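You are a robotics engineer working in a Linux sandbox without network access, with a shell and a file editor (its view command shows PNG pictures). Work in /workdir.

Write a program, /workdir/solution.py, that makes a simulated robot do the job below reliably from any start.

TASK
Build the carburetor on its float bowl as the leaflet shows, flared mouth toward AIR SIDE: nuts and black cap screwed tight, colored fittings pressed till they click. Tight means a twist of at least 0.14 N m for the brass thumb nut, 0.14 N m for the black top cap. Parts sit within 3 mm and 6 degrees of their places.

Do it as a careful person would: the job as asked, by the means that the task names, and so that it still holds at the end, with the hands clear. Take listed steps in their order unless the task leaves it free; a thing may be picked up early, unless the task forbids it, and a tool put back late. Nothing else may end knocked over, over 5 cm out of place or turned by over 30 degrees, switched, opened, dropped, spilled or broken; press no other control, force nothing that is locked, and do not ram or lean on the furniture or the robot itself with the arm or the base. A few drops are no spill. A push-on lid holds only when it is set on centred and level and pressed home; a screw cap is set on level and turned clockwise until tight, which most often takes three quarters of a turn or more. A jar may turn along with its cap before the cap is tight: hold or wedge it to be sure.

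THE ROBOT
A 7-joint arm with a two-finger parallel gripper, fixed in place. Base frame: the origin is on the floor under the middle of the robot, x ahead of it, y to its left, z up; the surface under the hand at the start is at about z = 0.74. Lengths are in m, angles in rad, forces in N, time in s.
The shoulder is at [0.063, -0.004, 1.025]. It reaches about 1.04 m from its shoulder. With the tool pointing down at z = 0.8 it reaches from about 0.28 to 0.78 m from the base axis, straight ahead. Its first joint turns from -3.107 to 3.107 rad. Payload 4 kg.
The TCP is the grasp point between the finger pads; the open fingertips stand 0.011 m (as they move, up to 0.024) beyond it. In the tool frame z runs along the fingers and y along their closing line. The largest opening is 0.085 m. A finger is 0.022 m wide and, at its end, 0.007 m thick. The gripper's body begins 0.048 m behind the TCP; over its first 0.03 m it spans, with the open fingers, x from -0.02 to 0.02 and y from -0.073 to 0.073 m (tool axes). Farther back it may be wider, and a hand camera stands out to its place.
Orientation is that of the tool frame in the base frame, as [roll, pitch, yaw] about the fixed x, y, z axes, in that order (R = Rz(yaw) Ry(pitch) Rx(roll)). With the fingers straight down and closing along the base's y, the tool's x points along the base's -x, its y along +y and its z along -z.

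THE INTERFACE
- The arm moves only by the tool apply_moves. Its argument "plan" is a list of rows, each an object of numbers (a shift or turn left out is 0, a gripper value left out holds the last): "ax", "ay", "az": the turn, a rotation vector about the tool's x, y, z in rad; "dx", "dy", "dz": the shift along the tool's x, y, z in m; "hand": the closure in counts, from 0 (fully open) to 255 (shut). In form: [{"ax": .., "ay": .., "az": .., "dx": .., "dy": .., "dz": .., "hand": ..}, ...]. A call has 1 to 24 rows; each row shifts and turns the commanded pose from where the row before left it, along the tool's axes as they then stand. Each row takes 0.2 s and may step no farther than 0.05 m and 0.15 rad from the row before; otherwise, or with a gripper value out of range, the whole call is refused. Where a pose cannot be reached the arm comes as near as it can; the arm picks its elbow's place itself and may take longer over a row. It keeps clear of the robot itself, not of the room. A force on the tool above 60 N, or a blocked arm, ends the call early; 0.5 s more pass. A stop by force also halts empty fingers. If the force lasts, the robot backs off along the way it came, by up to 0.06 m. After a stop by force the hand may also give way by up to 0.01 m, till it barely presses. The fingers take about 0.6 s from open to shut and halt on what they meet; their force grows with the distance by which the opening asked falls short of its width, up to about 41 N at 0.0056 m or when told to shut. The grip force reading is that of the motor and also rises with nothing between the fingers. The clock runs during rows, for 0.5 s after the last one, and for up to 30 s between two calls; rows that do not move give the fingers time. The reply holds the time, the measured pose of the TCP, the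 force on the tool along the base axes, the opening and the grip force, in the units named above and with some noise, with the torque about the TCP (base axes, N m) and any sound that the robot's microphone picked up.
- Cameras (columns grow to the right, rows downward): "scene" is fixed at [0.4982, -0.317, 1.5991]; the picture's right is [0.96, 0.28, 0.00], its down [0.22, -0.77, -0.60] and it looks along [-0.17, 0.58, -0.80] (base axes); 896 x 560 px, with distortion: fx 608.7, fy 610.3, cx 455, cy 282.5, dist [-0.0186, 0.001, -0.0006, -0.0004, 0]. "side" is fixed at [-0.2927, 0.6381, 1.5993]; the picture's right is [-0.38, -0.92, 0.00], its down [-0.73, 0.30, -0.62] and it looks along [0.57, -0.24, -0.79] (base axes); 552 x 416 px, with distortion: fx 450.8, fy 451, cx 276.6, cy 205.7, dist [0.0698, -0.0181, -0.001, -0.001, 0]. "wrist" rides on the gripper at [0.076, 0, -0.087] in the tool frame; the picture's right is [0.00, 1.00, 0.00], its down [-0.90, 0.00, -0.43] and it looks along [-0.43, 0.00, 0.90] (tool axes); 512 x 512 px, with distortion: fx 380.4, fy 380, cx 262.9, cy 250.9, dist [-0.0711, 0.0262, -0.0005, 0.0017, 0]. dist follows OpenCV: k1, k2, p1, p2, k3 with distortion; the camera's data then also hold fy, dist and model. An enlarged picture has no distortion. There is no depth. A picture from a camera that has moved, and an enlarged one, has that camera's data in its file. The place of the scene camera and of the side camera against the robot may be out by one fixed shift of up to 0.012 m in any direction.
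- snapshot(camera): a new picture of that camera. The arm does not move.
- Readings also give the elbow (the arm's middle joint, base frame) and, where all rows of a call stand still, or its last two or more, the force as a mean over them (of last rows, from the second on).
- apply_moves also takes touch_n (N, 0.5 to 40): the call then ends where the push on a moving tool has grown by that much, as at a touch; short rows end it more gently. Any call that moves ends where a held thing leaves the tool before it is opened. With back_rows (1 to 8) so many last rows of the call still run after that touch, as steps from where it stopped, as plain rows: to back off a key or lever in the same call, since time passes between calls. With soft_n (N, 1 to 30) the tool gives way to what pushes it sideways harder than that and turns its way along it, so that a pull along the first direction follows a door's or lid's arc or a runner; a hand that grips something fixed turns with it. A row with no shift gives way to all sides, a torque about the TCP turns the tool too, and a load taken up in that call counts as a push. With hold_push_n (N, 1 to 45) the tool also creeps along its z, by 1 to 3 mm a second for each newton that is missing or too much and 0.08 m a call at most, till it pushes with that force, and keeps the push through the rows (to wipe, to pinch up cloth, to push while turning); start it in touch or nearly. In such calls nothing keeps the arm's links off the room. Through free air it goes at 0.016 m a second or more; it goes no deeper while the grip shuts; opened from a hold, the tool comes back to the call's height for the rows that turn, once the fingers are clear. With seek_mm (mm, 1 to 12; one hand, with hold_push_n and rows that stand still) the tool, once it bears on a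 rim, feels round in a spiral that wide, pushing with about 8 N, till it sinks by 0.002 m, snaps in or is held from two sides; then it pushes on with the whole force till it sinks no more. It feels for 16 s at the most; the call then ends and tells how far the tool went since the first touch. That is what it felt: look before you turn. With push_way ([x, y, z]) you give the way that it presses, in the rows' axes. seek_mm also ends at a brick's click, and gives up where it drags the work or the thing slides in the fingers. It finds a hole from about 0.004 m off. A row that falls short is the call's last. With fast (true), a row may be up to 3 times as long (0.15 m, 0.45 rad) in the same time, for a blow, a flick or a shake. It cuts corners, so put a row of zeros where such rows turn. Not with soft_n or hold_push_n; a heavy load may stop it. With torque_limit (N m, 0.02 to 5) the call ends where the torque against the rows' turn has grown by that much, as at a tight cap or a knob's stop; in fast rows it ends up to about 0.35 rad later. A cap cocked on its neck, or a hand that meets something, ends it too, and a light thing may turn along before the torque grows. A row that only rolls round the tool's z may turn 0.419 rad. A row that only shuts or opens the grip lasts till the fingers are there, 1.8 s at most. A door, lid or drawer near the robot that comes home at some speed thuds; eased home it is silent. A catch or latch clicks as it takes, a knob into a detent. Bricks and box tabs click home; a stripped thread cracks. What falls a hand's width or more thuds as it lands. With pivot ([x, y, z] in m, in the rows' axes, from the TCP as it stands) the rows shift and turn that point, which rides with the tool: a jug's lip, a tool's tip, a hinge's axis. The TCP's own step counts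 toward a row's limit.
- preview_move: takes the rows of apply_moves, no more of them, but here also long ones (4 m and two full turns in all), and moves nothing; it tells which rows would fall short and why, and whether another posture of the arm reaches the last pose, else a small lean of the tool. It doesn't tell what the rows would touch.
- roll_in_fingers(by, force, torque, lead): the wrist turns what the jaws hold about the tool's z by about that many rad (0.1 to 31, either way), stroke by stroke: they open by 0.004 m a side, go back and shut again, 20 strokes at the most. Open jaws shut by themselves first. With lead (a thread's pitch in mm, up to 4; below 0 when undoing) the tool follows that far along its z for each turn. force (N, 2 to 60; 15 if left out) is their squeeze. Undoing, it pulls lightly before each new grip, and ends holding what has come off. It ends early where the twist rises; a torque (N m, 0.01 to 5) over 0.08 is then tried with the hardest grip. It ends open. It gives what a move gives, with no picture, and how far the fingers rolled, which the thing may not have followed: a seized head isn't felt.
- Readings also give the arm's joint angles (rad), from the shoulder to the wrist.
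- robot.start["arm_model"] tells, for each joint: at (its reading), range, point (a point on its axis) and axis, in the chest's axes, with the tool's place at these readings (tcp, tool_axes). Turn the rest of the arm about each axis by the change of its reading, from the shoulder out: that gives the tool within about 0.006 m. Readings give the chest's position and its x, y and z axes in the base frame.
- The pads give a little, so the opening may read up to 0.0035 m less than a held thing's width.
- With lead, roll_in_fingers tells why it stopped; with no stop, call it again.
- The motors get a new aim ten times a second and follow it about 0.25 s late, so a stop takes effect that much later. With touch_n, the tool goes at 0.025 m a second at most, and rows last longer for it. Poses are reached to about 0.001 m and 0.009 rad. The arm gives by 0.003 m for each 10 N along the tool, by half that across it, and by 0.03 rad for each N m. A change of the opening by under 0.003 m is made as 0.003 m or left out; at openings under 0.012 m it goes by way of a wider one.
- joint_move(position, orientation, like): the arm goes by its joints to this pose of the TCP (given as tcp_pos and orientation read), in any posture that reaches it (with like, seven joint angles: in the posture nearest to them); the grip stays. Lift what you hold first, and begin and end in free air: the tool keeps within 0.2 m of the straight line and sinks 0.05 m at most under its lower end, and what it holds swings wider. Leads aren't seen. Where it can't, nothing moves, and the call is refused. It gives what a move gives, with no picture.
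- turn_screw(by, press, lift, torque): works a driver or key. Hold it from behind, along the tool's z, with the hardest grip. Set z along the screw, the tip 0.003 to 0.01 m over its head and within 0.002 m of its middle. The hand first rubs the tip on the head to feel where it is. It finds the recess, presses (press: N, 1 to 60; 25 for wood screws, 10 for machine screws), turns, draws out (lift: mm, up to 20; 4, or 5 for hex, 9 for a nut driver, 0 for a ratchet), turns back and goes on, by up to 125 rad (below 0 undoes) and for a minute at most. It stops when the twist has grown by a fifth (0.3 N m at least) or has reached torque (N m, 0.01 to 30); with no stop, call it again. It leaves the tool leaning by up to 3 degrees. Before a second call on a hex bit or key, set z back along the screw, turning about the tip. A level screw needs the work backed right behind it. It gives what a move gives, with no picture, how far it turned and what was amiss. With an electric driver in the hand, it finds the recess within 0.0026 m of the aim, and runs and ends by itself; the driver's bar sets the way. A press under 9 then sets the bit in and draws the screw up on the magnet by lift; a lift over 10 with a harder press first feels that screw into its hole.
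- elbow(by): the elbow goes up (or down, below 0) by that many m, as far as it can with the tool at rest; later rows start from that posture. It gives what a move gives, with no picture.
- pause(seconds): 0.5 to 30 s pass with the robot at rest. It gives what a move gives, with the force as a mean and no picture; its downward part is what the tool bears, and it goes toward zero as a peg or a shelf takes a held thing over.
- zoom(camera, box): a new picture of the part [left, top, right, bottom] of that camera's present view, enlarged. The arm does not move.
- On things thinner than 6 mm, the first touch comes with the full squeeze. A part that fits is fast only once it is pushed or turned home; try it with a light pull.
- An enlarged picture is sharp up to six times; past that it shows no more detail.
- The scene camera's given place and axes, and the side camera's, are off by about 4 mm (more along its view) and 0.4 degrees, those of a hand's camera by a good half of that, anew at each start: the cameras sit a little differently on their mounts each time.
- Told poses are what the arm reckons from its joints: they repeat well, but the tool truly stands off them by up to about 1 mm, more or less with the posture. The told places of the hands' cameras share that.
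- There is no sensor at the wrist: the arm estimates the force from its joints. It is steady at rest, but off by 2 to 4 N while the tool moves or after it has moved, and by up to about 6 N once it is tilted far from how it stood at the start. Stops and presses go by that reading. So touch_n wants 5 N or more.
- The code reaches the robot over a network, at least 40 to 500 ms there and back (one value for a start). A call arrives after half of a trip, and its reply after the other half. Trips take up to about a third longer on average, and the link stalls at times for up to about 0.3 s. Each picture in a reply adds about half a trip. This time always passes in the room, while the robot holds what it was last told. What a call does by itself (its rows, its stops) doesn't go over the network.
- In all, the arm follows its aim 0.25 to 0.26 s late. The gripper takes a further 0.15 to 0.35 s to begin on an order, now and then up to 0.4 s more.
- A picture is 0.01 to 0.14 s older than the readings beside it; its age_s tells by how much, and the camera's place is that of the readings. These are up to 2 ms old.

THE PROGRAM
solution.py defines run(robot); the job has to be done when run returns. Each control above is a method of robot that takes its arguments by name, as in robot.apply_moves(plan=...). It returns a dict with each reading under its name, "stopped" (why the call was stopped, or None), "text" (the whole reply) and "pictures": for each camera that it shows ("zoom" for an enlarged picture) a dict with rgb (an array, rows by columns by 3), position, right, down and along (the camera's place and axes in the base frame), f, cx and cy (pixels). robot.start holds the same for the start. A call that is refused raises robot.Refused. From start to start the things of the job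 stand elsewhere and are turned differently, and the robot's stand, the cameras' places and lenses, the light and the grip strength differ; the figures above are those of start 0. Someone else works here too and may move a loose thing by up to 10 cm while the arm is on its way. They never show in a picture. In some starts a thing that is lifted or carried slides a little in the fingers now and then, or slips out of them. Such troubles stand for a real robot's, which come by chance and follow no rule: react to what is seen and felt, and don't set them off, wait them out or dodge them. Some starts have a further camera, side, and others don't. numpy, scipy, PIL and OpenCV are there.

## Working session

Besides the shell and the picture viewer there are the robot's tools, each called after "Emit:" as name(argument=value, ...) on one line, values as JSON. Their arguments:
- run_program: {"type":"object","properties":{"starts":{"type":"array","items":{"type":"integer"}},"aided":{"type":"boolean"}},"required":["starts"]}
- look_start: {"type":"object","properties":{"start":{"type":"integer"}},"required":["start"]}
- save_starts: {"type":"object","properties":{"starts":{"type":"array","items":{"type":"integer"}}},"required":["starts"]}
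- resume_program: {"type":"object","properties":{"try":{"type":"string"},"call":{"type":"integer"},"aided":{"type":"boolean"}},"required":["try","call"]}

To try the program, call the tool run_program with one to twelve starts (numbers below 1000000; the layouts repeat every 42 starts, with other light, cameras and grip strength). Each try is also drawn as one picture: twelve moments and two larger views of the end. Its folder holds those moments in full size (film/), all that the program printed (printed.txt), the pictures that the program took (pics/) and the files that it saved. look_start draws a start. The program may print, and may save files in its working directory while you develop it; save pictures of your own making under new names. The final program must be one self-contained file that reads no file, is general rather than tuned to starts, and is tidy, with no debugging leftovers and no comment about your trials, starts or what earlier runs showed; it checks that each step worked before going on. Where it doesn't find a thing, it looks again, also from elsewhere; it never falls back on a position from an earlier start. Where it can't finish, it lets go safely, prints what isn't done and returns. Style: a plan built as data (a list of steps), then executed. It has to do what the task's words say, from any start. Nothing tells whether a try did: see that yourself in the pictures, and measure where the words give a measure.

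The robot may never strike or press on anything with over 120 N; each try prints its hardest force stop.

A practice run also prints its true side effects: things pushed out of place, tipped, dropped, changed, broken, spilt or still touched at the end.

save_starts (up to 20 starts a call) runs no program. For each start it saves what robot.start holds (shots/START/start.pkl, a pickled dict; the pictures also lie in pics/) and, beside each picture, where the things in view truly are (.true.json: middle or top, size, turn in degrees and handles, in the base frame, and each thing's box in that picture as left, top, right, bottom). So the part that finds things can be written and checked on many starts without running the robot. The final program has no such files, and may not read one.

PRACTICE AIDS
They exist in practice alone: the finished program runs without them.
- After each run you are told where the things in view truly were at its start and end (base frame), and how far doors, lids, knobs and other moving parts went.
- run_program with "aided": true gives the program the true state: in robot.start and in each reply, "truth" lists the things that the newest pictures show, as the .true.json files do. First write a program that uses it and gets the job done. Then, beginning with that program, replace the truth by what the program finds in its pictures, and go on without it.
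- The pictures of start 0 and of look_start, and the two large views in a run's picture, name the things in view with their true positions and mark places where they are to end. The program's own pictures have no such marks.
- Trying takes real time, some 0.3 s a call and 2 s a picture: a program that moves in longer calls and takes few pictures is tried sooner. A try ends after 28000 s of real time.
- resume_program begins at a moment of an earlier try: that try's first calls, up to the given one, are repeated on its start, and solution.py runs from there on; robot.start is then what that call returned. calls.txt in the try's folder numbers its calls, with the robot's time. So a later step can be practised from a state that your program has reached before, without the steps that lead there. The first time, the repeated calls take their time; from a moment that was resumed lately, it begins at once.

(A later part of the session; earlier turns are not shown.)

Emit:
run_program(starts=[232,233,234,235,236,237,238,239,240,241,242,243])

```text
start 232: the program ran to its end; ended at 2128 s after 1107 calls; force stops 0; side effects: none; picture: runs/070_start232/film.png
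truly, at the start (base frame, m): black float middle [0.298, 0.521, 0.752], turned -152.0 degrees; black float middle [0.597, 0.427, 0.752], turned -78.0 degrees; green bowl gasket middle [0.177, 0.502, 0.755], turned -45.0 degrees; carburetor body middle [0.326, 0.631, 0.779], turned -58.0 degrees; throttle slide middle [0.932, 0.1, 0.769], turned 104.0 degrees; brass jet needle middle [0.659, 0.262, 0.778], turned -45.0 degrees; slide spring middle [0.7, 0.332, 0.752], turned 149.0 degrees; brass thumb nut middle [0.442, 0.264, 0.751], turned 150.0 degrees; brass thumb nut middle [0.409, 0.516, 0.751], turned 135.0 degrees; black top cap middle [0.825, 0.188, 0.758], turned -170.0 degrees; red cable boot middle [0.658, 0.377, 0.748], turned -133.0 degrees; blue choke plunger middle [0.42, 0.449, 0.748], turned -96.0 degrees; yellow vent cap middle [0.742, 0.177, 0.773], turned -45.0 degrees; white fuel inlet middle [0.785, 0.134, 0.779], turned -45.0 degrees
truly, at the end (base frame, m): black float middle [0.552, 0.367, 0.776], turned 135.0 degrees; black float middle [0.529, 0.39, 0.776], turned 135.0 degrees; green bowl gasket middle [0.541, 0.378, 0.793], turned 135.0 degrees; carburetor body middle [0.542, 0.38, 0.834], turned 135.0 degrees; throttle slide middle [0.541, 0.378, 0.836], turned 158.0 degrees; brass jet needle middle [0.541, 0.379, 0.838], turned -37.0 degrees; slide spring middle [0.541, 0.379, 0.872], turned 164.0 degrees; brass thumb nut middle [0.496, 0.424, 0.815], turned 95.0 degrees; brass thumb nut middle [0.586, 0.333, 0.815], turned 145.0 degrees; black top cap middle [0.541, 0.379, 0.882], turned 4.0 degrees; red cable boot middle [0.541, 0.379, 0.903], turned -73.0 degrees; blue choke plunger middle [0.515, 0.354, 0.859], turned -63.0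 degrees; yellow vent cap middle [0.568, 0.406, 0.859], turned -15.0 degrees; white fuel inlet middle [0.536, 0.413, 0.848], turned -136.0 degrees
Done: first float on its pin
Done: second float on its pin
gasket over the studs: the gasket slipped out of the fingers
Done: gasket over the studs
Done: body over the studs
first thumb nut: the thumb nut slipped out of the fingers
Done: first thumb nut
Done: second thumb nut
Done: white inlet in the side boss
Done: blue choke in the rear boss
Done: yellow vent in the front boss
Done: slide in the tower
Done: needle in the slide
Done: spring in the slide
Done: black cap on the tower
Done: red boot on the cap

start 233: the program ran to its end; ended at 2221 s after 975 calls; force stops 0; side effects: none; picture: runs/070_start233/film.png
truly, at the start (base frame, m): black float middle [0.224, 0.589, 0.752], turned -139.0 degrees; black float middle [0.474, 0.567, 0.752], turned -10.0 degrees; green bowl gasket middle [0.106, 0.573, 0.755], turned -45.0 degrees; carburetor body middle [0.284, 0.448, 0.779], turned 99.0 degrees; throttle slide middle [0.371, 0.237, 0.769], turned 59.0 degrees; brass jet needle middle [0.588, 0.333, 0.778], turned -45.0 degrees; slide spring middle [0.301, 0.277, 0.752], turned 11.0 degrees; brass thumb nut middle [0.298, 0.705, 0.751], turned 20.0 degrees; brass thumb nut middle [0.204, 0.705, 0.751], turned 62.0 degrees; black top cap middle [0.493, 0.296, 0.758], turned 111.0 degrees; red cable boot middle [0.216, 0.305, 0.748], turned 22.0 degrees; blue choke plunger middle [0.464, 0.181, 0.748], turned -174.0 degrees; yellow vent cap middle [0.672, 0.248, 0.773], turned -45.0 degrees; white fuel inlet middle [0.714, 0.205, 0.779], turned -45.0 degrees
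truly, at the end (base frame, m): black float middle [0.458, 0.461, 0.776], turned 135.0 degrees; black float middle [0.482, 0.438, 0.776], turned -42.0 degrees; green bowl gasket middle [0.47, 0.449, 0.793], turned -45.0 degrees; carburetor body middle [0.469, 0.448, 0.834], turned -45.0 degrees; throttle slide middle [0.471, 0.45, 0.836], turned 76.0 degrees; brass jet needle middle [0.471, 0.449, 0.838], turned -36.0 degrees; slide spring middle [0.471, 0.45, 0.872], turned 10.0 degrees; brass thumb nut middle [0.515, 0.404, 0.815], turned -91.0 degrees; brass thumb nut middle [0.425, 0.494, 0.815], turned -87.0 degrees; black top cap middle [0.47, 0.45, 0.882], turned -81.0 degrees; red cable boot middle [0.47, 0.45, 0.903], turned -60.0 degrees; blue choke plunger middle [0.496, 0.475, 0.859], turned -96.0 degrees; yellow vent cap middle [0.444, 0.423, 0.859], turned -46.0 degrees; white fuel inlet middle [0.476, 0.416, 0.848], turned 28.0 degrees
Done: first float on its pin
Done: second float on its pin
Done: gasket over the studs
Done: body over the studs
Done: first thumb nut
Done: second thumb nut
Done: white inlet in the side boss
Done: blue choke in the rear boss
Done: yellow vent in the front boss
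Done: slide in the tower
Done: needle in the slide
Done: spring in the slide
Done: black cap on the tower
Done: red boot on the cap

start 234: the program ran to its end; ended at 2263 s after 1266 calls; force stops 0; side effects: none; picture: runs/070_start234/film.png
truly, at the start (base frame, m): black float middle [0.623, -0.099, 0.752], turned -6.0 degrees; black float middle [0.384, 0.191, 0.752], turned 119.0 degrees; green bowl gasket middle [0.383, 0.336, 0.755], turned -89.0 degrees; carburetor body middle [0.439, 0.044, 0.779], turned -99.0 degrees; throttle slide middle [0.623, -0.291, 0.769], turned -157.0 degrees; brass jet needle middle [0.551, -0.181, 0.778], turned -90.0 degrees; slide spring middle [0.484, -0.136, 0.752], turned 46.0 degrees; brass thumb nut middle [0.346, 0.076, 0.751], turned -52.0 degrees; brass thumb nut middle [0.507, 0.285, 0.751], turned -13.0 degrees; black top cap middle [0.374, -0.125, 0.758], turned -178.0 degrees; red cable boot middle [0.361, -0.186, 0.748], turned -45.0 degrees; blue choke plunger middle [0.373, -0.311, 0.748], turned -69.0 degrees; yellow vent cap middle [0.55, -0.3, 0.773], turned -90.0 degrees; white fuel inlet middle [0.55, -0.36, 0.779], turned -90.0 degrees
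truly, at the end (base frame, m): black float middle [0.55, 0.002, 0.776], turned -90.0 degrees; black float middle [0.55, -0.032, 0.776], turned 91.0 degrees; green bowl gasket middle [0.55, -0.015, 0.793], turned 90.0 degrees; carburetor body middle [0.548, -0.016, 0.834], turned -90.0 degrees; throttle slide middle [0.55, -0.015, 0.836], turned -77.0 degrees; brass jet needle middle [0.55, -0.015, 0.838], turned -46.0 degrees; slide spring middle [0.551, -0.016, 0.872], turned 60.0 degrees; brass thumb nut middle [0.55, -0.079, 0.815], turned -145.0 degrees; brass thumb nut middle [0.55, 0.049, 0.815], turned -136.0 degrees; black top cap middle [0.55, -0.016, 0.882], turned -14.0 degrees; red cable boot middle [0.55, -0.016, 0.903], turned -107.0 degrees; blue choke plunger middle [0.586, -0.015, 0.859], turned -143.0 degrees; yellow vent cap middle [0.512, -0.016, 0.859], turned -59.0 degrees; white fuel inlet middle [0.53, -0.044, 0.848], turned 1.0 degrees
Done: first float on its pin
Done: second float on its pin
Done: gasket over the studs
Done: body over the studs
Done: first thumb nut
Not sure that this is fast: second thumb nut
Done: second thumb nut
Done: white inlet in the side boss
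Done: blue choke in the rear boss
Done: yellow vent in the front boss
Done: slide in the tower
Done: needle in the slide
Done: spring in the slide
Done: black cap on the tower
Done: red boot on the cap

start 235: the program ran to its end; ended at 1981 s after 1016 calls; force stops 0; side effects: none; picture: runs/070_start235/film.png
truly, at the start (base frame, m): black float middle [0.528, 0.187, 0.752], turned -143.0 degrees; black float middle [0.171, 0.532, 0.752], turned -155.0 degrees; green bowl gasket middle [0.177, 0.431, 0.755], turned -45.0 degrees; carburetor body middle [0.365, 0.497, 0.779], turned 98.0 degrees; throttle slide middle [0.682, 0.25, 0.769], turned -87.0 degrees; brass jet needle middle [0.659, 0.192, 0.778], turned -45.0 degrees; slide spring middle [0.702, 0.041, 0.752], turned 42.0 degrees; brass thumb nut middle [0.338, 0.283, 0.751], turned -25.0 degrees; brass thumb nut middle [0.419, 0.297, 0.751], turned 42.0 degrees; black top cap middle [0.501, 0.129, 0.758], turned -50.0 degrees; red cable boot middle [0.274, 0.334, 0.748], turned -161.0 degrees; blue choke plunger middle [0.788, 0.185, 0.748], turned -55.0 degrees; yellow vent cap middle [0.742, 0.106, 0.773], turned -45.0 degrees; white fuel inlet middle [0.785, 0.064, 0.779], turned -45.0 degrees
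truly, at the end (base frame, m): black float middle [0.529, 0.32, 0.776], turned -45.0 degrees; black float middle [0.553, 0.296, 0.776], turned 135.0 degrees; green bowl gasket middle [0.541, 0.308, 0.793], turned 135.0 degrees; carburetor body middle [0.54, 0.307, 0.834], turned -45.0 degrees; throttle slide middle [0.541, 0.309, 0.836], turned -54.0 degrees; brass jet needle middle [0.54, 0.309, 0.838], turned -43.0 degrees; slide spring middle [0.541, 0.309, 0.872], turned 71.0 degrees; brass thumb nut middle [0.496, 0.353, 0.815], turned -94.0 degrees; brass thumb nut middle [0.586, 0.262, 0.815], turned -106.0 degrees; black top cap middle [0.541, 0.308, 0.88], turned 79.0 degrees; red cable boot middle [0.541, 0.308, 0.901], turned 176.0 degrees; blue choke plunger middle [0.567, 0.334, 0.859], turned -106.0 degrees; yellow vent cap middle [0.515, 0.281, 0.859], turned -45.0 degrees; white fuel inlet middle [0.547, 0.274, 0.848], turned 45.0 degrees
Done: first float on its pin
Done: second float on its pin
Done: gasket over the studs
Done: body over the studs
Done: first thumb nut
Done: second thumb nut
Done: white inlet in the side boss
Done: blue choke in the rear boss
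Done: yellow vent in the front boss
Done: slide in the tower
Done: needle in the slide
Done: spring in the slide
Done: black cap on the tower
Done: red boot on the cap

start 236: the program ran to its end; ended at 2042 s after 1135 calls; force stops 0; side effects: none; picture: runs/070_start236/film.png
truly, at the start (base frame, m): black float middle [0.326, 0.418, 0.752], turned 162.0 degrees; black float middle [0.262, 0.719, 0.752], turned -39.0 degrees; green bowl gasket middle [0.141, 0.537, 0.755], turned -45.0 degrees; carburetor body middle [0.333, 0.585, 0.779], turned -53.0 degrees; throttle slide middle [0.623, -0.032, 0.769], turned -25.0 degrees; brass jet needle middle [0.623, 0.298, 0.778], turned -45.0 degrees; slide spring middle [0.379, 0.229, 0.752], turned 77.0 degrees; brass thumb nut middle [0.29, 0.329, 0.751], turned 38.0 degrees; brass thumb nut middle [0.188, 0.423, 0.751], turned -49.0 degrees; black top cap middle [0.456, 0.263, 0.758], turned 2.0 degrees; red cable boot middle [0.428, 0.467, 0.748], turned 107.0 degrees; blue choke plunger middle [0.539, 0.493, 0.748], turned -89.0 degrees; yellow vent cap middle [0.707, 0.212, 0.773], turned -45.0 degrees; white fuel inlet middle [0.75, 0.17, 0.779], turned -45.0 degrees
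truly, at the end (base frame, m): black float middle [0.494, 0.426, 0.776], turned 134.0 degrees; black float middle [0.517, 0.403, 0.776], turned -44.0 degrees; green bowl gasket middle [0.505, 0.414, 0.793], turned 135.0 degrees; carburetor body middle [0.504, 0.413, 0.834], turned -45.0 degrees; throttle slide middle [0.505, 0.414, 0.836], turned 19.0 degrees; brass jet needle middle [0.505, 0.414, 0.838], turned -18.0 degrees; slide spring middle [0.506, 0.414, 0.872], turned 91.0 degrees; brass thumb nut middle [0.46, 0.459, 0.815], turned -130.0 degrees; brass thumb nut middle [0.551, 0.369, 0.815], turned -96.0 degrees; black top cap middle [0.505, 0.414, 0.882], turned 150.0 degrees; red cable boot middle [0.505, 0.414, 0.903], turned -88.0 degrees; blue choke plunger middle [0.531, 0.439, 0.859], turned -98.0 degrees; yellow vent cap middle [0.478, 0.387, 0.859], turned -30.0 degrees; white fuel inlet middle [0.511, 0.38, 0.848], turned 30.0 degrees
Done: first float on its pin
Done: second float on its pin
Done: gasket over the studs
Done: body over the studs
Done: first thumb nut
Done: second thumb nut
Done: white inlet in the side boss
Done: blue choke in the rear boss
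Done: yellow vent in the front boss
Done: slide in the tower
Done: needle in the slide
Done: spring in the slide
Done: black cap on the tower
Done: red boot on the cap

start 237: the program ran to its end; ended at 2037 s after 1129 calls; force stops 0; side effects: none; picture: runs/070_start237/film.png
truly, at the start (base frame, m): black float middle [0.238, 0.491, 0.752], turned -132.0 degrees; black float middle [0.353, 0.746, 0.752], turned -162.0 degrees; green bowl gasket middle [0.14, 0.612, 0.755], turned -48.0 degrees; carburetor body middle [0.341, 0.603, 0.779], turned -45.0 degrees; throttle slide middle [0.513, 0.226, 0.769], turned 83.0 degrees; brass jet needle middle [0.623, 0.368, 0.778], turned -45.0 degrees; slide spring middle [0.599, 0.485, 0.752], turned -84.0 degrees; brass thumb nut middle [0.447, 0.624, 0.751], turned 12.0 degrees; brass thumb nut middle [0.255, 0.556, 0.751], turned -171.0 degrees; black top cap middle [0.713, 0.158, 0.758], turned 123.0 degrees; red cable boot middle [0.389, 0.387, 0.748], turned -136.0 degrees; blue choke plunger middle [0.564, 0.261, 0.748], turned -71.0 degrees; yellow vent cap middle [0.707, 0.283, 0.773], turned -45.0 degrees; white fuel inlet middle [0.749, 0.241, 0.779], turned -45.0 degrees
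truly, at the end (base frame, m): black float middle [0.494, 0.496, 0.776], turned 135.0 degrees; black float middle [0.517, 0.473, 0.776], turned -45.0 degrees; green bowl gasket middle [0.505, 0.485, 0.793], turned -45.0 degrees; carburetor body middle [0.505, 0.483, 0.834], turned -45.0 degrees; brass thumb nut middle [0.46, 0.53, 0.815], turned 92.0 degrees; brass thumb nut middle [0.551, 0.439, 0.815], turned -85.0 degrees; black top cap middle [0.506, 0.484, 0.882], turned -55.0 degrees; red cable boot middle [0.506, 0.484, 0.903], turned -51.0 degrees; blue choke plunger middle [0.532, 0.51, 0.859], turned -97.0 degrees; yellow vent cap middle [0.479, 0.457, 0.859], turned 0.0 degrees; white fuel inlet middle [0.512, 0.45, 0.848], turned 31.0 degrees
Done: first float on its pin
Done: second float on its pin
Done: gasket over the studs
Done: body over the studs
Done: first thumb nut
Done: second thumb nut
Done: white inlet in the side boss
Done: blue choke in the rear boss
Done: yellow vent in the front boss
Done: slide in the tower
Done: needle in the slide
Done: spring in the slide
Done: black cap on the tower
Done: red boot on the cap

start 238: the program ran to its end; ended at 1932 s after 1073 calls; force stops 0; side effects: none; picture: runs/070_start238/film.png
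truly, at the start (base frame, m): black float middle [0.387, 0.191, 0.752], turned -40.0 degrees; black float middle [0.228, 0.335, 0.752], turned -161.0 degrees; green bowl gasket middle [0.141, 0.537, 0.755], turned -45.0 degrees; carburetor body middle [0.32, 0.459, 0.779], turned -88.0 degrees; throttle slide middle [0.566, 0.09, 0.769], turned 43.0 degrees; brass jet needle middle [0.623, 0.298, 0.778], turned -45.0 degrees; slide spring middle [0.485, 0.246, 0.752], turned -175.0 degrees; brass thumb nut middle [0.317, 0.291, 0.751], turned 127.0 degrees; brass thumb nut middle [0.445, 0.587, 0.751], turned 95.0 degrees; black top cap middle [0.604, 0.179, 0.758], turned 115.0 degrees; red cable boot middle [0.634, 0.36, 0.748], turned 169.0 degrees; blue choke plunger middle [0.54, 0.297, 0.748], turned -177.0 degrees; yellow vent cap middle [0.707, 0.212, 0.773], turned -45.0 degrees; white fuel inlet middle [0.75, 0.17, 0.779], turned -45.0 degrees
truly, at the end (base frame, m): black float middle [0.494, 0.425, 0.776], turned -47.0 degrees; black float middle [0.517, 0.403, 0.776], turned 136.0 degrees; green bowl gasket middle [0.506, 0.413, 0.793], turned 135.0 degrees; carburetor body middle [0.504, 0.413, 0.834], turned -45.0 degrees; throttle slide middle [0.506, 0.414, 0.836], turned 75.0 degrees; brass jet needle middle [0.506, 0.414, 0.838], turned -1.0 degrees; slide spring middle [0.505, 0.413, 0.872], turned -169.0 degrees; brass thumb nut middle [0.551, 0.369, 0.815], turned -109.0 degrees; brass thumb nut middle [0.46, 0.459, 0.815], turned -78.0 degrees; black top cap middle [0.506, 0.414, 0.881], turned -138.0 degrees; red cable boot middle [0.506, 0.414, 0.903], turned 162.0 degrees; blue choke plunger middle [0.531, 0.439, 0.859], turned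 -25.0 degrees; yellow vent cap middle [0.479, 0.387, 0.859], turned -33.0 degrees; white fuel inlet middle [0.511, 0.38, 0.848], turned 45.0 degrees
Done: first float on its pin
Done: second float on its pin
Done: gasket over the studs
Done: body over the studs
Done: first thumb nut
second thumb nut: the thumb nut is no longer at its place
Done: second thumb nut
Done: white inlet in the side boss
Done: blue choke in the rear boss
Done: yellow vent in the front boss
Done: slide in the tower
Done: needle in the slide
Done: spring in the slide
Done: black cap on the tower
Done: red boot on the cap

start 239: the program ran to its end; ended at 2521 s after 1281 calls; force stops 0; side effects: none; picture: runs/070_start239/film.png
truly, at the start (base frame, m): black float middle [0.504, 0.509, 0.752], turned -71.0 degrees; black float middle [0.687, 0.513, 0.752], turned -130.0 degrees; green bowl gasket middle [0.48, 0.38, 0.755], turned -90.0 degrees; carburetor body middle [0.486, 0.16, 0.779], turned -168.0 degrees; throttle slide middle [0.439, -0.355, 0.769], turned 57.0 degrees; brass jet needle middle [0.651, -0.131, 0.778], turned -90.0 degrees; slide spring middle [0.528, 0.027, 0.752], turned 95.0 degrees; brass thumb nut middle [0.721, 0.183, 0.751], turned -149.0 degrees; brass thumb nut middle [0.642, 0.339, 0.751], turned 98.0 degrees; black top cap middle [0.469, -0.188, 0.758], turned -24.0 degrees; red cable boot middle [0.602, -0.093, 0.748], turned 28.0 degrees; blue choke plunger middle [0.548, -0.266, 0.748], turned -130.0 degrees; yellow vent cap middle [0.65, -0.25, 0.773], turned -90.0 degrees; white fuel inlet middle [0.65, -0.31, 0.779], turned -90.0 degrees
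truly, at the end (base frame, m): black float middle [0.65, 0.018, 0.776], turned -90.0 degrees; black float middle [0.649, 0.051, 0.776], turned 87.0 degrees; green bowl gasket middle [0.65, 0.035, 0.793], turned -90.0 degrees; carburetor body middle [0.648, 0.035, 0.834], turned -90.0 degrees; throttle slide middle [0.651, 0.035, 0.836], turned 101.0 degrees; brass jet needle middle [0.651, 0.035, 0.838], turned 64.0 degrees; slide spring middle [0.651, 0.035, 0.872], turned 63.0 degrees; brass thumb nut middle [0.65, 0.099, 0.815], turned -103.0 degrees; brass thumb nut middle [0.65, -0.029, 0.815], turned -130.0 degrees; black top cap middle [0.65, 0.035, 0.882], turned 160.0 degrees; red cable boot middle [0.65, 0.035, 0.903], turned 54.0 degrees; blue choke plunger middle [0.686, 0.035, 0.859], turned -145.0 degrees; yellow vent cap middle [0.612, 0.035, 0.859], turned -45.0 degrees; white fuel inlet middle [0.631, 0.007, 0.848], turned -1.0 degrees
Done: first float on its pin
Done: second float on its pin
Done: gasket over the studs
Done: body over the studs
Done: first thumb nut
Done: second thumb nut
Done: white inlet in the side boss
Done: blue choke in the rear boss
Done: yellow vent in the front boss
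Done: slide in the tower
needle in the slide: the jet needle went beside its hole
Done: needle in the slide
Done: spring in the slide
black cap on the tower: the black top cap slipped out of the fingers
Done: black cap on the tower
Done: red boot on the cap

start 240: the program ran to its end; ended at 1912 s after 1032 calls; force stops 0; side effects: none; picture: runs/070_start240/film.png
truly, at the start (base frame, m): black float middle [0.329, 0.373, 0.752], turned 110.0 degrees; black float middle [0.407, 0.28, 0.752], turned -88.0 degrees; green bowl gasket middle [0.141, 0.608, 0.755], turned -45.0 degrees; carburetor body middle [0.306, 0.535, 0.779], turned 37.0 degrees; throttle slide middle [0.556, 0.232, 0.769], turned -173.0 degrees; brass jet needle middle [0.623, 0.368, 0.778], turned -45.0 degrees; slide spring middle [0.752, 0.089, 0.752], turned 27.0 degrees; brass thumb nut middle [0.513, 0.355, 0.751], turned 168.0 degrees; brass thumb nut middle [0.234, 0.771, 0.751], turned -126.0 degrees; black top cap middle [0.647, 0.421, 0.758], turned -145.0 degrees; red cable boot middle [0.677, 0.236, 0.748], turned 164.0 degrees; blue choke plunger middle [0.615, 0.114, 0.748], turned -143.0 degrees; yellow vent cap middle [0.707, 0.283, 0.773], turned -45.0 degrees; white fuel inlet middle [0.749, 0.241, 0.779], turned -45.0 degrees
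truly, at the end (base frame, m): black float middle [0.517, 0.473, 0.776], turned 136.0 degrees; black float middle [0.494, 0.495, 0.776], turned -44.0 degrees; green bowl gasket middle [0.506, 0.484, 0.793], turned -45.0 degrees; carburetor body middle [0.504, 0.484, 0.834], turned -45.0 degrees; throttle slide middle [0.505, 0.484, 0.836], turned -164.0 degrees; brass jet needle middle [0.506, 0.484, 0.838], turned -22.0 degrees; slide spring middle [0.506, 0.484, 0.872], turned 74.0 degrees; brass thumb nut middle [0.551, 0.439, 0.815], turned 100.0 degrees; brass thumb nut middle [0.46, 0.53, 0.815], turned -106.0 degrees; black top cap middle [0.506, 0.485, 0.881], turned -72.0 degrees; red cable boot middle [0.506, 0.485, 0.903], turned 170.0 degrees; blue choke plunger middle [0.531, 0.51, 0.859], turned -54.0 degrees; yellow vent cap middle [0.479, 0.458, 0.859], turned 0.0 degrees; white fuel inlet middle [0.511, 0.451, 0.848], turned -46.0 degrees
Done: first float on its pin
Done: second float on its pin
Done: gasket over the studs
body over the studs: the carburetor body is no longer at its place
Done: body over the studs
Done: first thumb nut
Done: second thumb nut
Done: white inlet in the side boss
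Done: blue choke in the rear boss
Done: yellow vent in the front boss
Done: slide in the tower
Done: needle in the slide
Done: spring in the slide
Done: black cap on the tower
Done: red boot on the cap

start 241: the program ran to its end; ended at 2120 s after 1188 calls; force stops 0; side effects: none; picture: runs/070_start241/film.png
truly, at the start (base frame, m): black float middle [0.404, 0.382, 0.752], turned 94.0 degrees; black float middle [0.269, 0.453, 0.752], turned -153.0 degrees; green bowl gasket middle [0.174, 0.574, 0.755], turned -40.0 degrees; carburetor body middle [0.367, 0.575, 0.779], turned -80.0 degrees; throttle slide middle [0.59, 0.305, 0.769], turned -174.0 degrees; brass jet needle middle [0.659, 0.333, 0.778], turned -45.0 degrees; slide spring middle [0.492, 0.281, 0.752], turned 63.0 degrees; brass thumb nut middle [0.082, 0.557, 0.751], turned 93.0 degrees; brass thumb nut middle [0.225, 0.669, 0.751], turned 56.0 degrees; black top cap middle [0.697, 0.168, 0.758], turned -41.0 degrees; red cable boot middle [0.779, 0.319, 0.748], turned 52.0 degrees; blue choke plunger middle [0.626, 0.177, 0.748], turned 133.0 degrees; yellow vent cap middle [0.742, 0.248, 0.773], turned -45.0 degrees; white fuel inlet middle [0.785, 0.205, 0.779], turned -45.0 degrees
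truly, at the end (base frame, m): black float middle [0.553, 0.438, 0.776], turned 135.0 degrees; black float middle [0.529, 0.461, 0.776], turned 135.0 degrees; green bowl gasket middle [0.542, 0.449, 0.793], turned 135.0 degrees; carburetor body middle [0.54, 0.448, 0.834], turned -45.0 degrees; slide spring middle [0.542, 0.45, 0.872], turned 78.0 degrees; brass thumb nut middle [0.586, 0.404, 0.815], turned 78.0 degrees; brass thumb nut middle [0.496, 0.494, 0.815], turned 86.0 degrees; black top cap middle [0.541, 0.45, 0.882], turned 138.0 degrees; red cable boot middle [0.541, 0.45, 0.903], turned 141.0 degrees; blue choke plunger middle [0.567, 0.475, 0.859], turned -82.0 degrees; yellow vent cap middle [0.515, 0.423, 0.859], turned -30.0 degrees; white fuel inlet middle [0.547, 0.416, 0.848], turned 15.0 degrees
Done: first float on its pin
Done: second float on its pin
Done: gasket over the studs
Done: body over the studs
Done: first thumb nut
second thumb nut: the thumb nut slipped out of the fingers
Done: second thumb nut
Done: white inlet in the side boss
Done: blue choke in the rear boss
Done: yellow vent in the front boss
Done: slide in the tower
Done: needle in the slide
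Done: spring in the slide
Done: black cap on the tower
Done: red boot on the cap

start 242: the program ran to its end; ended at 2101 s after 1066 calls; force stops 0; side effects: none; picture: runs/070_start242/film.png
truly, at the start (base frame, m): black float middle [0.372, 0.413, 0.752], turned 130.0 degrees; black float middle [0.501, 0.25, 0.752], turned 116.0 degrees; green bowl gasket middle [0.144, 0.604, 0.755], turned -49.0 degrees; carburetor body middle [0.358, 0.595, 0.779], turned -1.0 degrees; throttle slide middle [0.56, 0.225, 0.769], turned 151.0 degrees; brass jet needle middle [0.623, 0.368, 0.778], turned -45.0 degrees; slide spring middle [0.401, 0.379, 0.752], turned 97.0 degrees; brass thumb nut middle [0.217, 0.698, 0.751], turned 124.0 degrees; brass thumb nut middle [0.13, 0.762, 0.751], turned -91.0 degrees; black top cap middle [0.653, 0.094, 0.758], turned -19.0 degrees; red cable boot middle [0.259, 0.374, 0.748], turned -57.0 degrees; blue choke plunger middle [0.507, 0.335, 0.748], turned -117.0 degrees; yellow vent cap middle [0.707, 0.283, 0.773], turned -45.0 degrees; white fuel inlet middle [0.749, 0.241, 0.779], turned -45.0 degrees
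truly, at the end (base frame, m): black float middle [0.494, 0.496, 0.776], turned 134.0 degrees; black float middle [0.517, 0.472, 0.776], turned 136.0 degrees; green bowl gasket middle [0.506, 0.485, 0.793], turned -45.0 degrees; carburetor body middle [0.504, 0.483, 0.834], turned -45.0 degrees; throttle slide middle [0.506, 0.485, 0.836], turned 172.0 degrees; brass jet needle middle [0.506, 0.485, 0.838], turned 42.0 degrees; slide spring middle [0.507, 0.485, 0.872], turned 81.0 degrees; brass thumb nut middle [0.551, 0.439, 0.815], turned -86.0 degrees; brass thumb nut middle [0.46, 0.53, 0.815], turned -76.0 degrees; black top cap middle [0.505, 0.485, 0.88], turned 131.0 degrees; red cable boot middle [0.505, 0.485, 0.901], turned -65.0 degrees; blue choke plunger middle [0.531, 0.51, 0.859], turned -128.0 degrees; yellow vent cap middle [0.478, 0.458, 0.859], turned 15.0 degrees; white fuel inlet middle [0.511, 0.451, 0.848], turned 30.0 degrees
Done: first float on its pin
Done: second float on its pin
Done: gasket over the studs
Done: body over the studs
Done: first thumb nut
Done: second thumb nut
Done: white inlet in the side boss
Done: blue choke in the rear boss
Done: yellow vent in the front boss
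Done: slide in the tower
Done: needle in the slide
Done: spring in the slide
Done: black cap on the tower
Done: red boot on the cap

start 243: the program ran to its end; ended at 1853 s after 1041 calls; force stops 0; side effects: none; picture: runs/070_start243/film.png
truly, at the start (base frame, m): black float middle [0.127, 0.459, 0.752], turned 5.0 degrees; black float middle [0.214, 0.636, 0.752], turned 45.0 degrees; green bowl gasket middle [0.035, 0.573, 0.755], turned -45.0 degrees; carburetor body middle [0.322, 0.286, 0.779], turned 21.0 degrees; throttle slide middle [0.428, 0.189, 0.769], turned 71.0 degrees; brass jet needle middle [0.517, 0.333, 0.778], turned -45.0 degrees; slide spring middle [0.57, 0.09, 0.752], turned -11.0 degrees; brass thumb nut middle [0.292, 0.544, 0.751], turned -145.0 degrees; brass thumb nut middle [0.285, 0.76, 0.751], turned -62.0 degrees; black top cap middle [0.516, 0.203, 0.758], turned 151.0 degrees; red cable boot middle [0.211, 0.431, 0.748], turned 40.0 degrees; blue choke plunger middle [0.62, 0.315, 0.748], turned 114.0 degrees; yellow vent cap middle [0.601, 0.248, 0.773], turned -45.0 degrees; white fuel inlet middle [0.643, 0.205, 0.779], turned -45.0 degrees
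truly, at the end (base frame, m): black float middle [0.411, 0.437, 0.776], turned -46.0 degrees; black float middle [0.388, 0.461, 0.776], turned -45.0 degrees; green bowl gasket middle [0.399, 0.449, 0.793], turned -45.0 degrees; carburetor body middle [0.398, 0.448, 0.834], turned -45.0 degrees; throttle slide middle [0.4, 0.449, 0.836], turned 99.0 degrees; slide spring middle [0.4, 0.45, 0.872], turned 33.0 degrees; brass thumb nut middle [0.354, 0.494, 0.815], turned -73.0 degrees; brass thumb nut middle [0.445, 0.404, 0.815], turned -100.0 degrees; black top cap middle [0.399, 0.449, 0.881], turned -108.0 degrees; red cable boot middle [0.399, 0.449, 0.903], turned -49.0 degrees; blue choke plunger middle [0.425, 0.475, 0.859], turned -50.0 degrees; yellow vent cap middle [0.372, 0.422, 0.859], turned -30.0 degrees; white fuel inlet middle [0.405, 0.415, 0.848], turned 28.0 degrees
Done: first float on its pin
Done: second float on its pin
Done: gasket over the studs
Done: body over the studs
Done: first thumb nut
Done: second thumb nut
Done: white inlet in the side boss
Done: blue choke in the rear boss
Done: yellow vent in the front boss
Done: slide in the tower
Done: needle in the slide
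Done: spring in the slide
Done: black cap on the tower
Done: red boot on the cap
```

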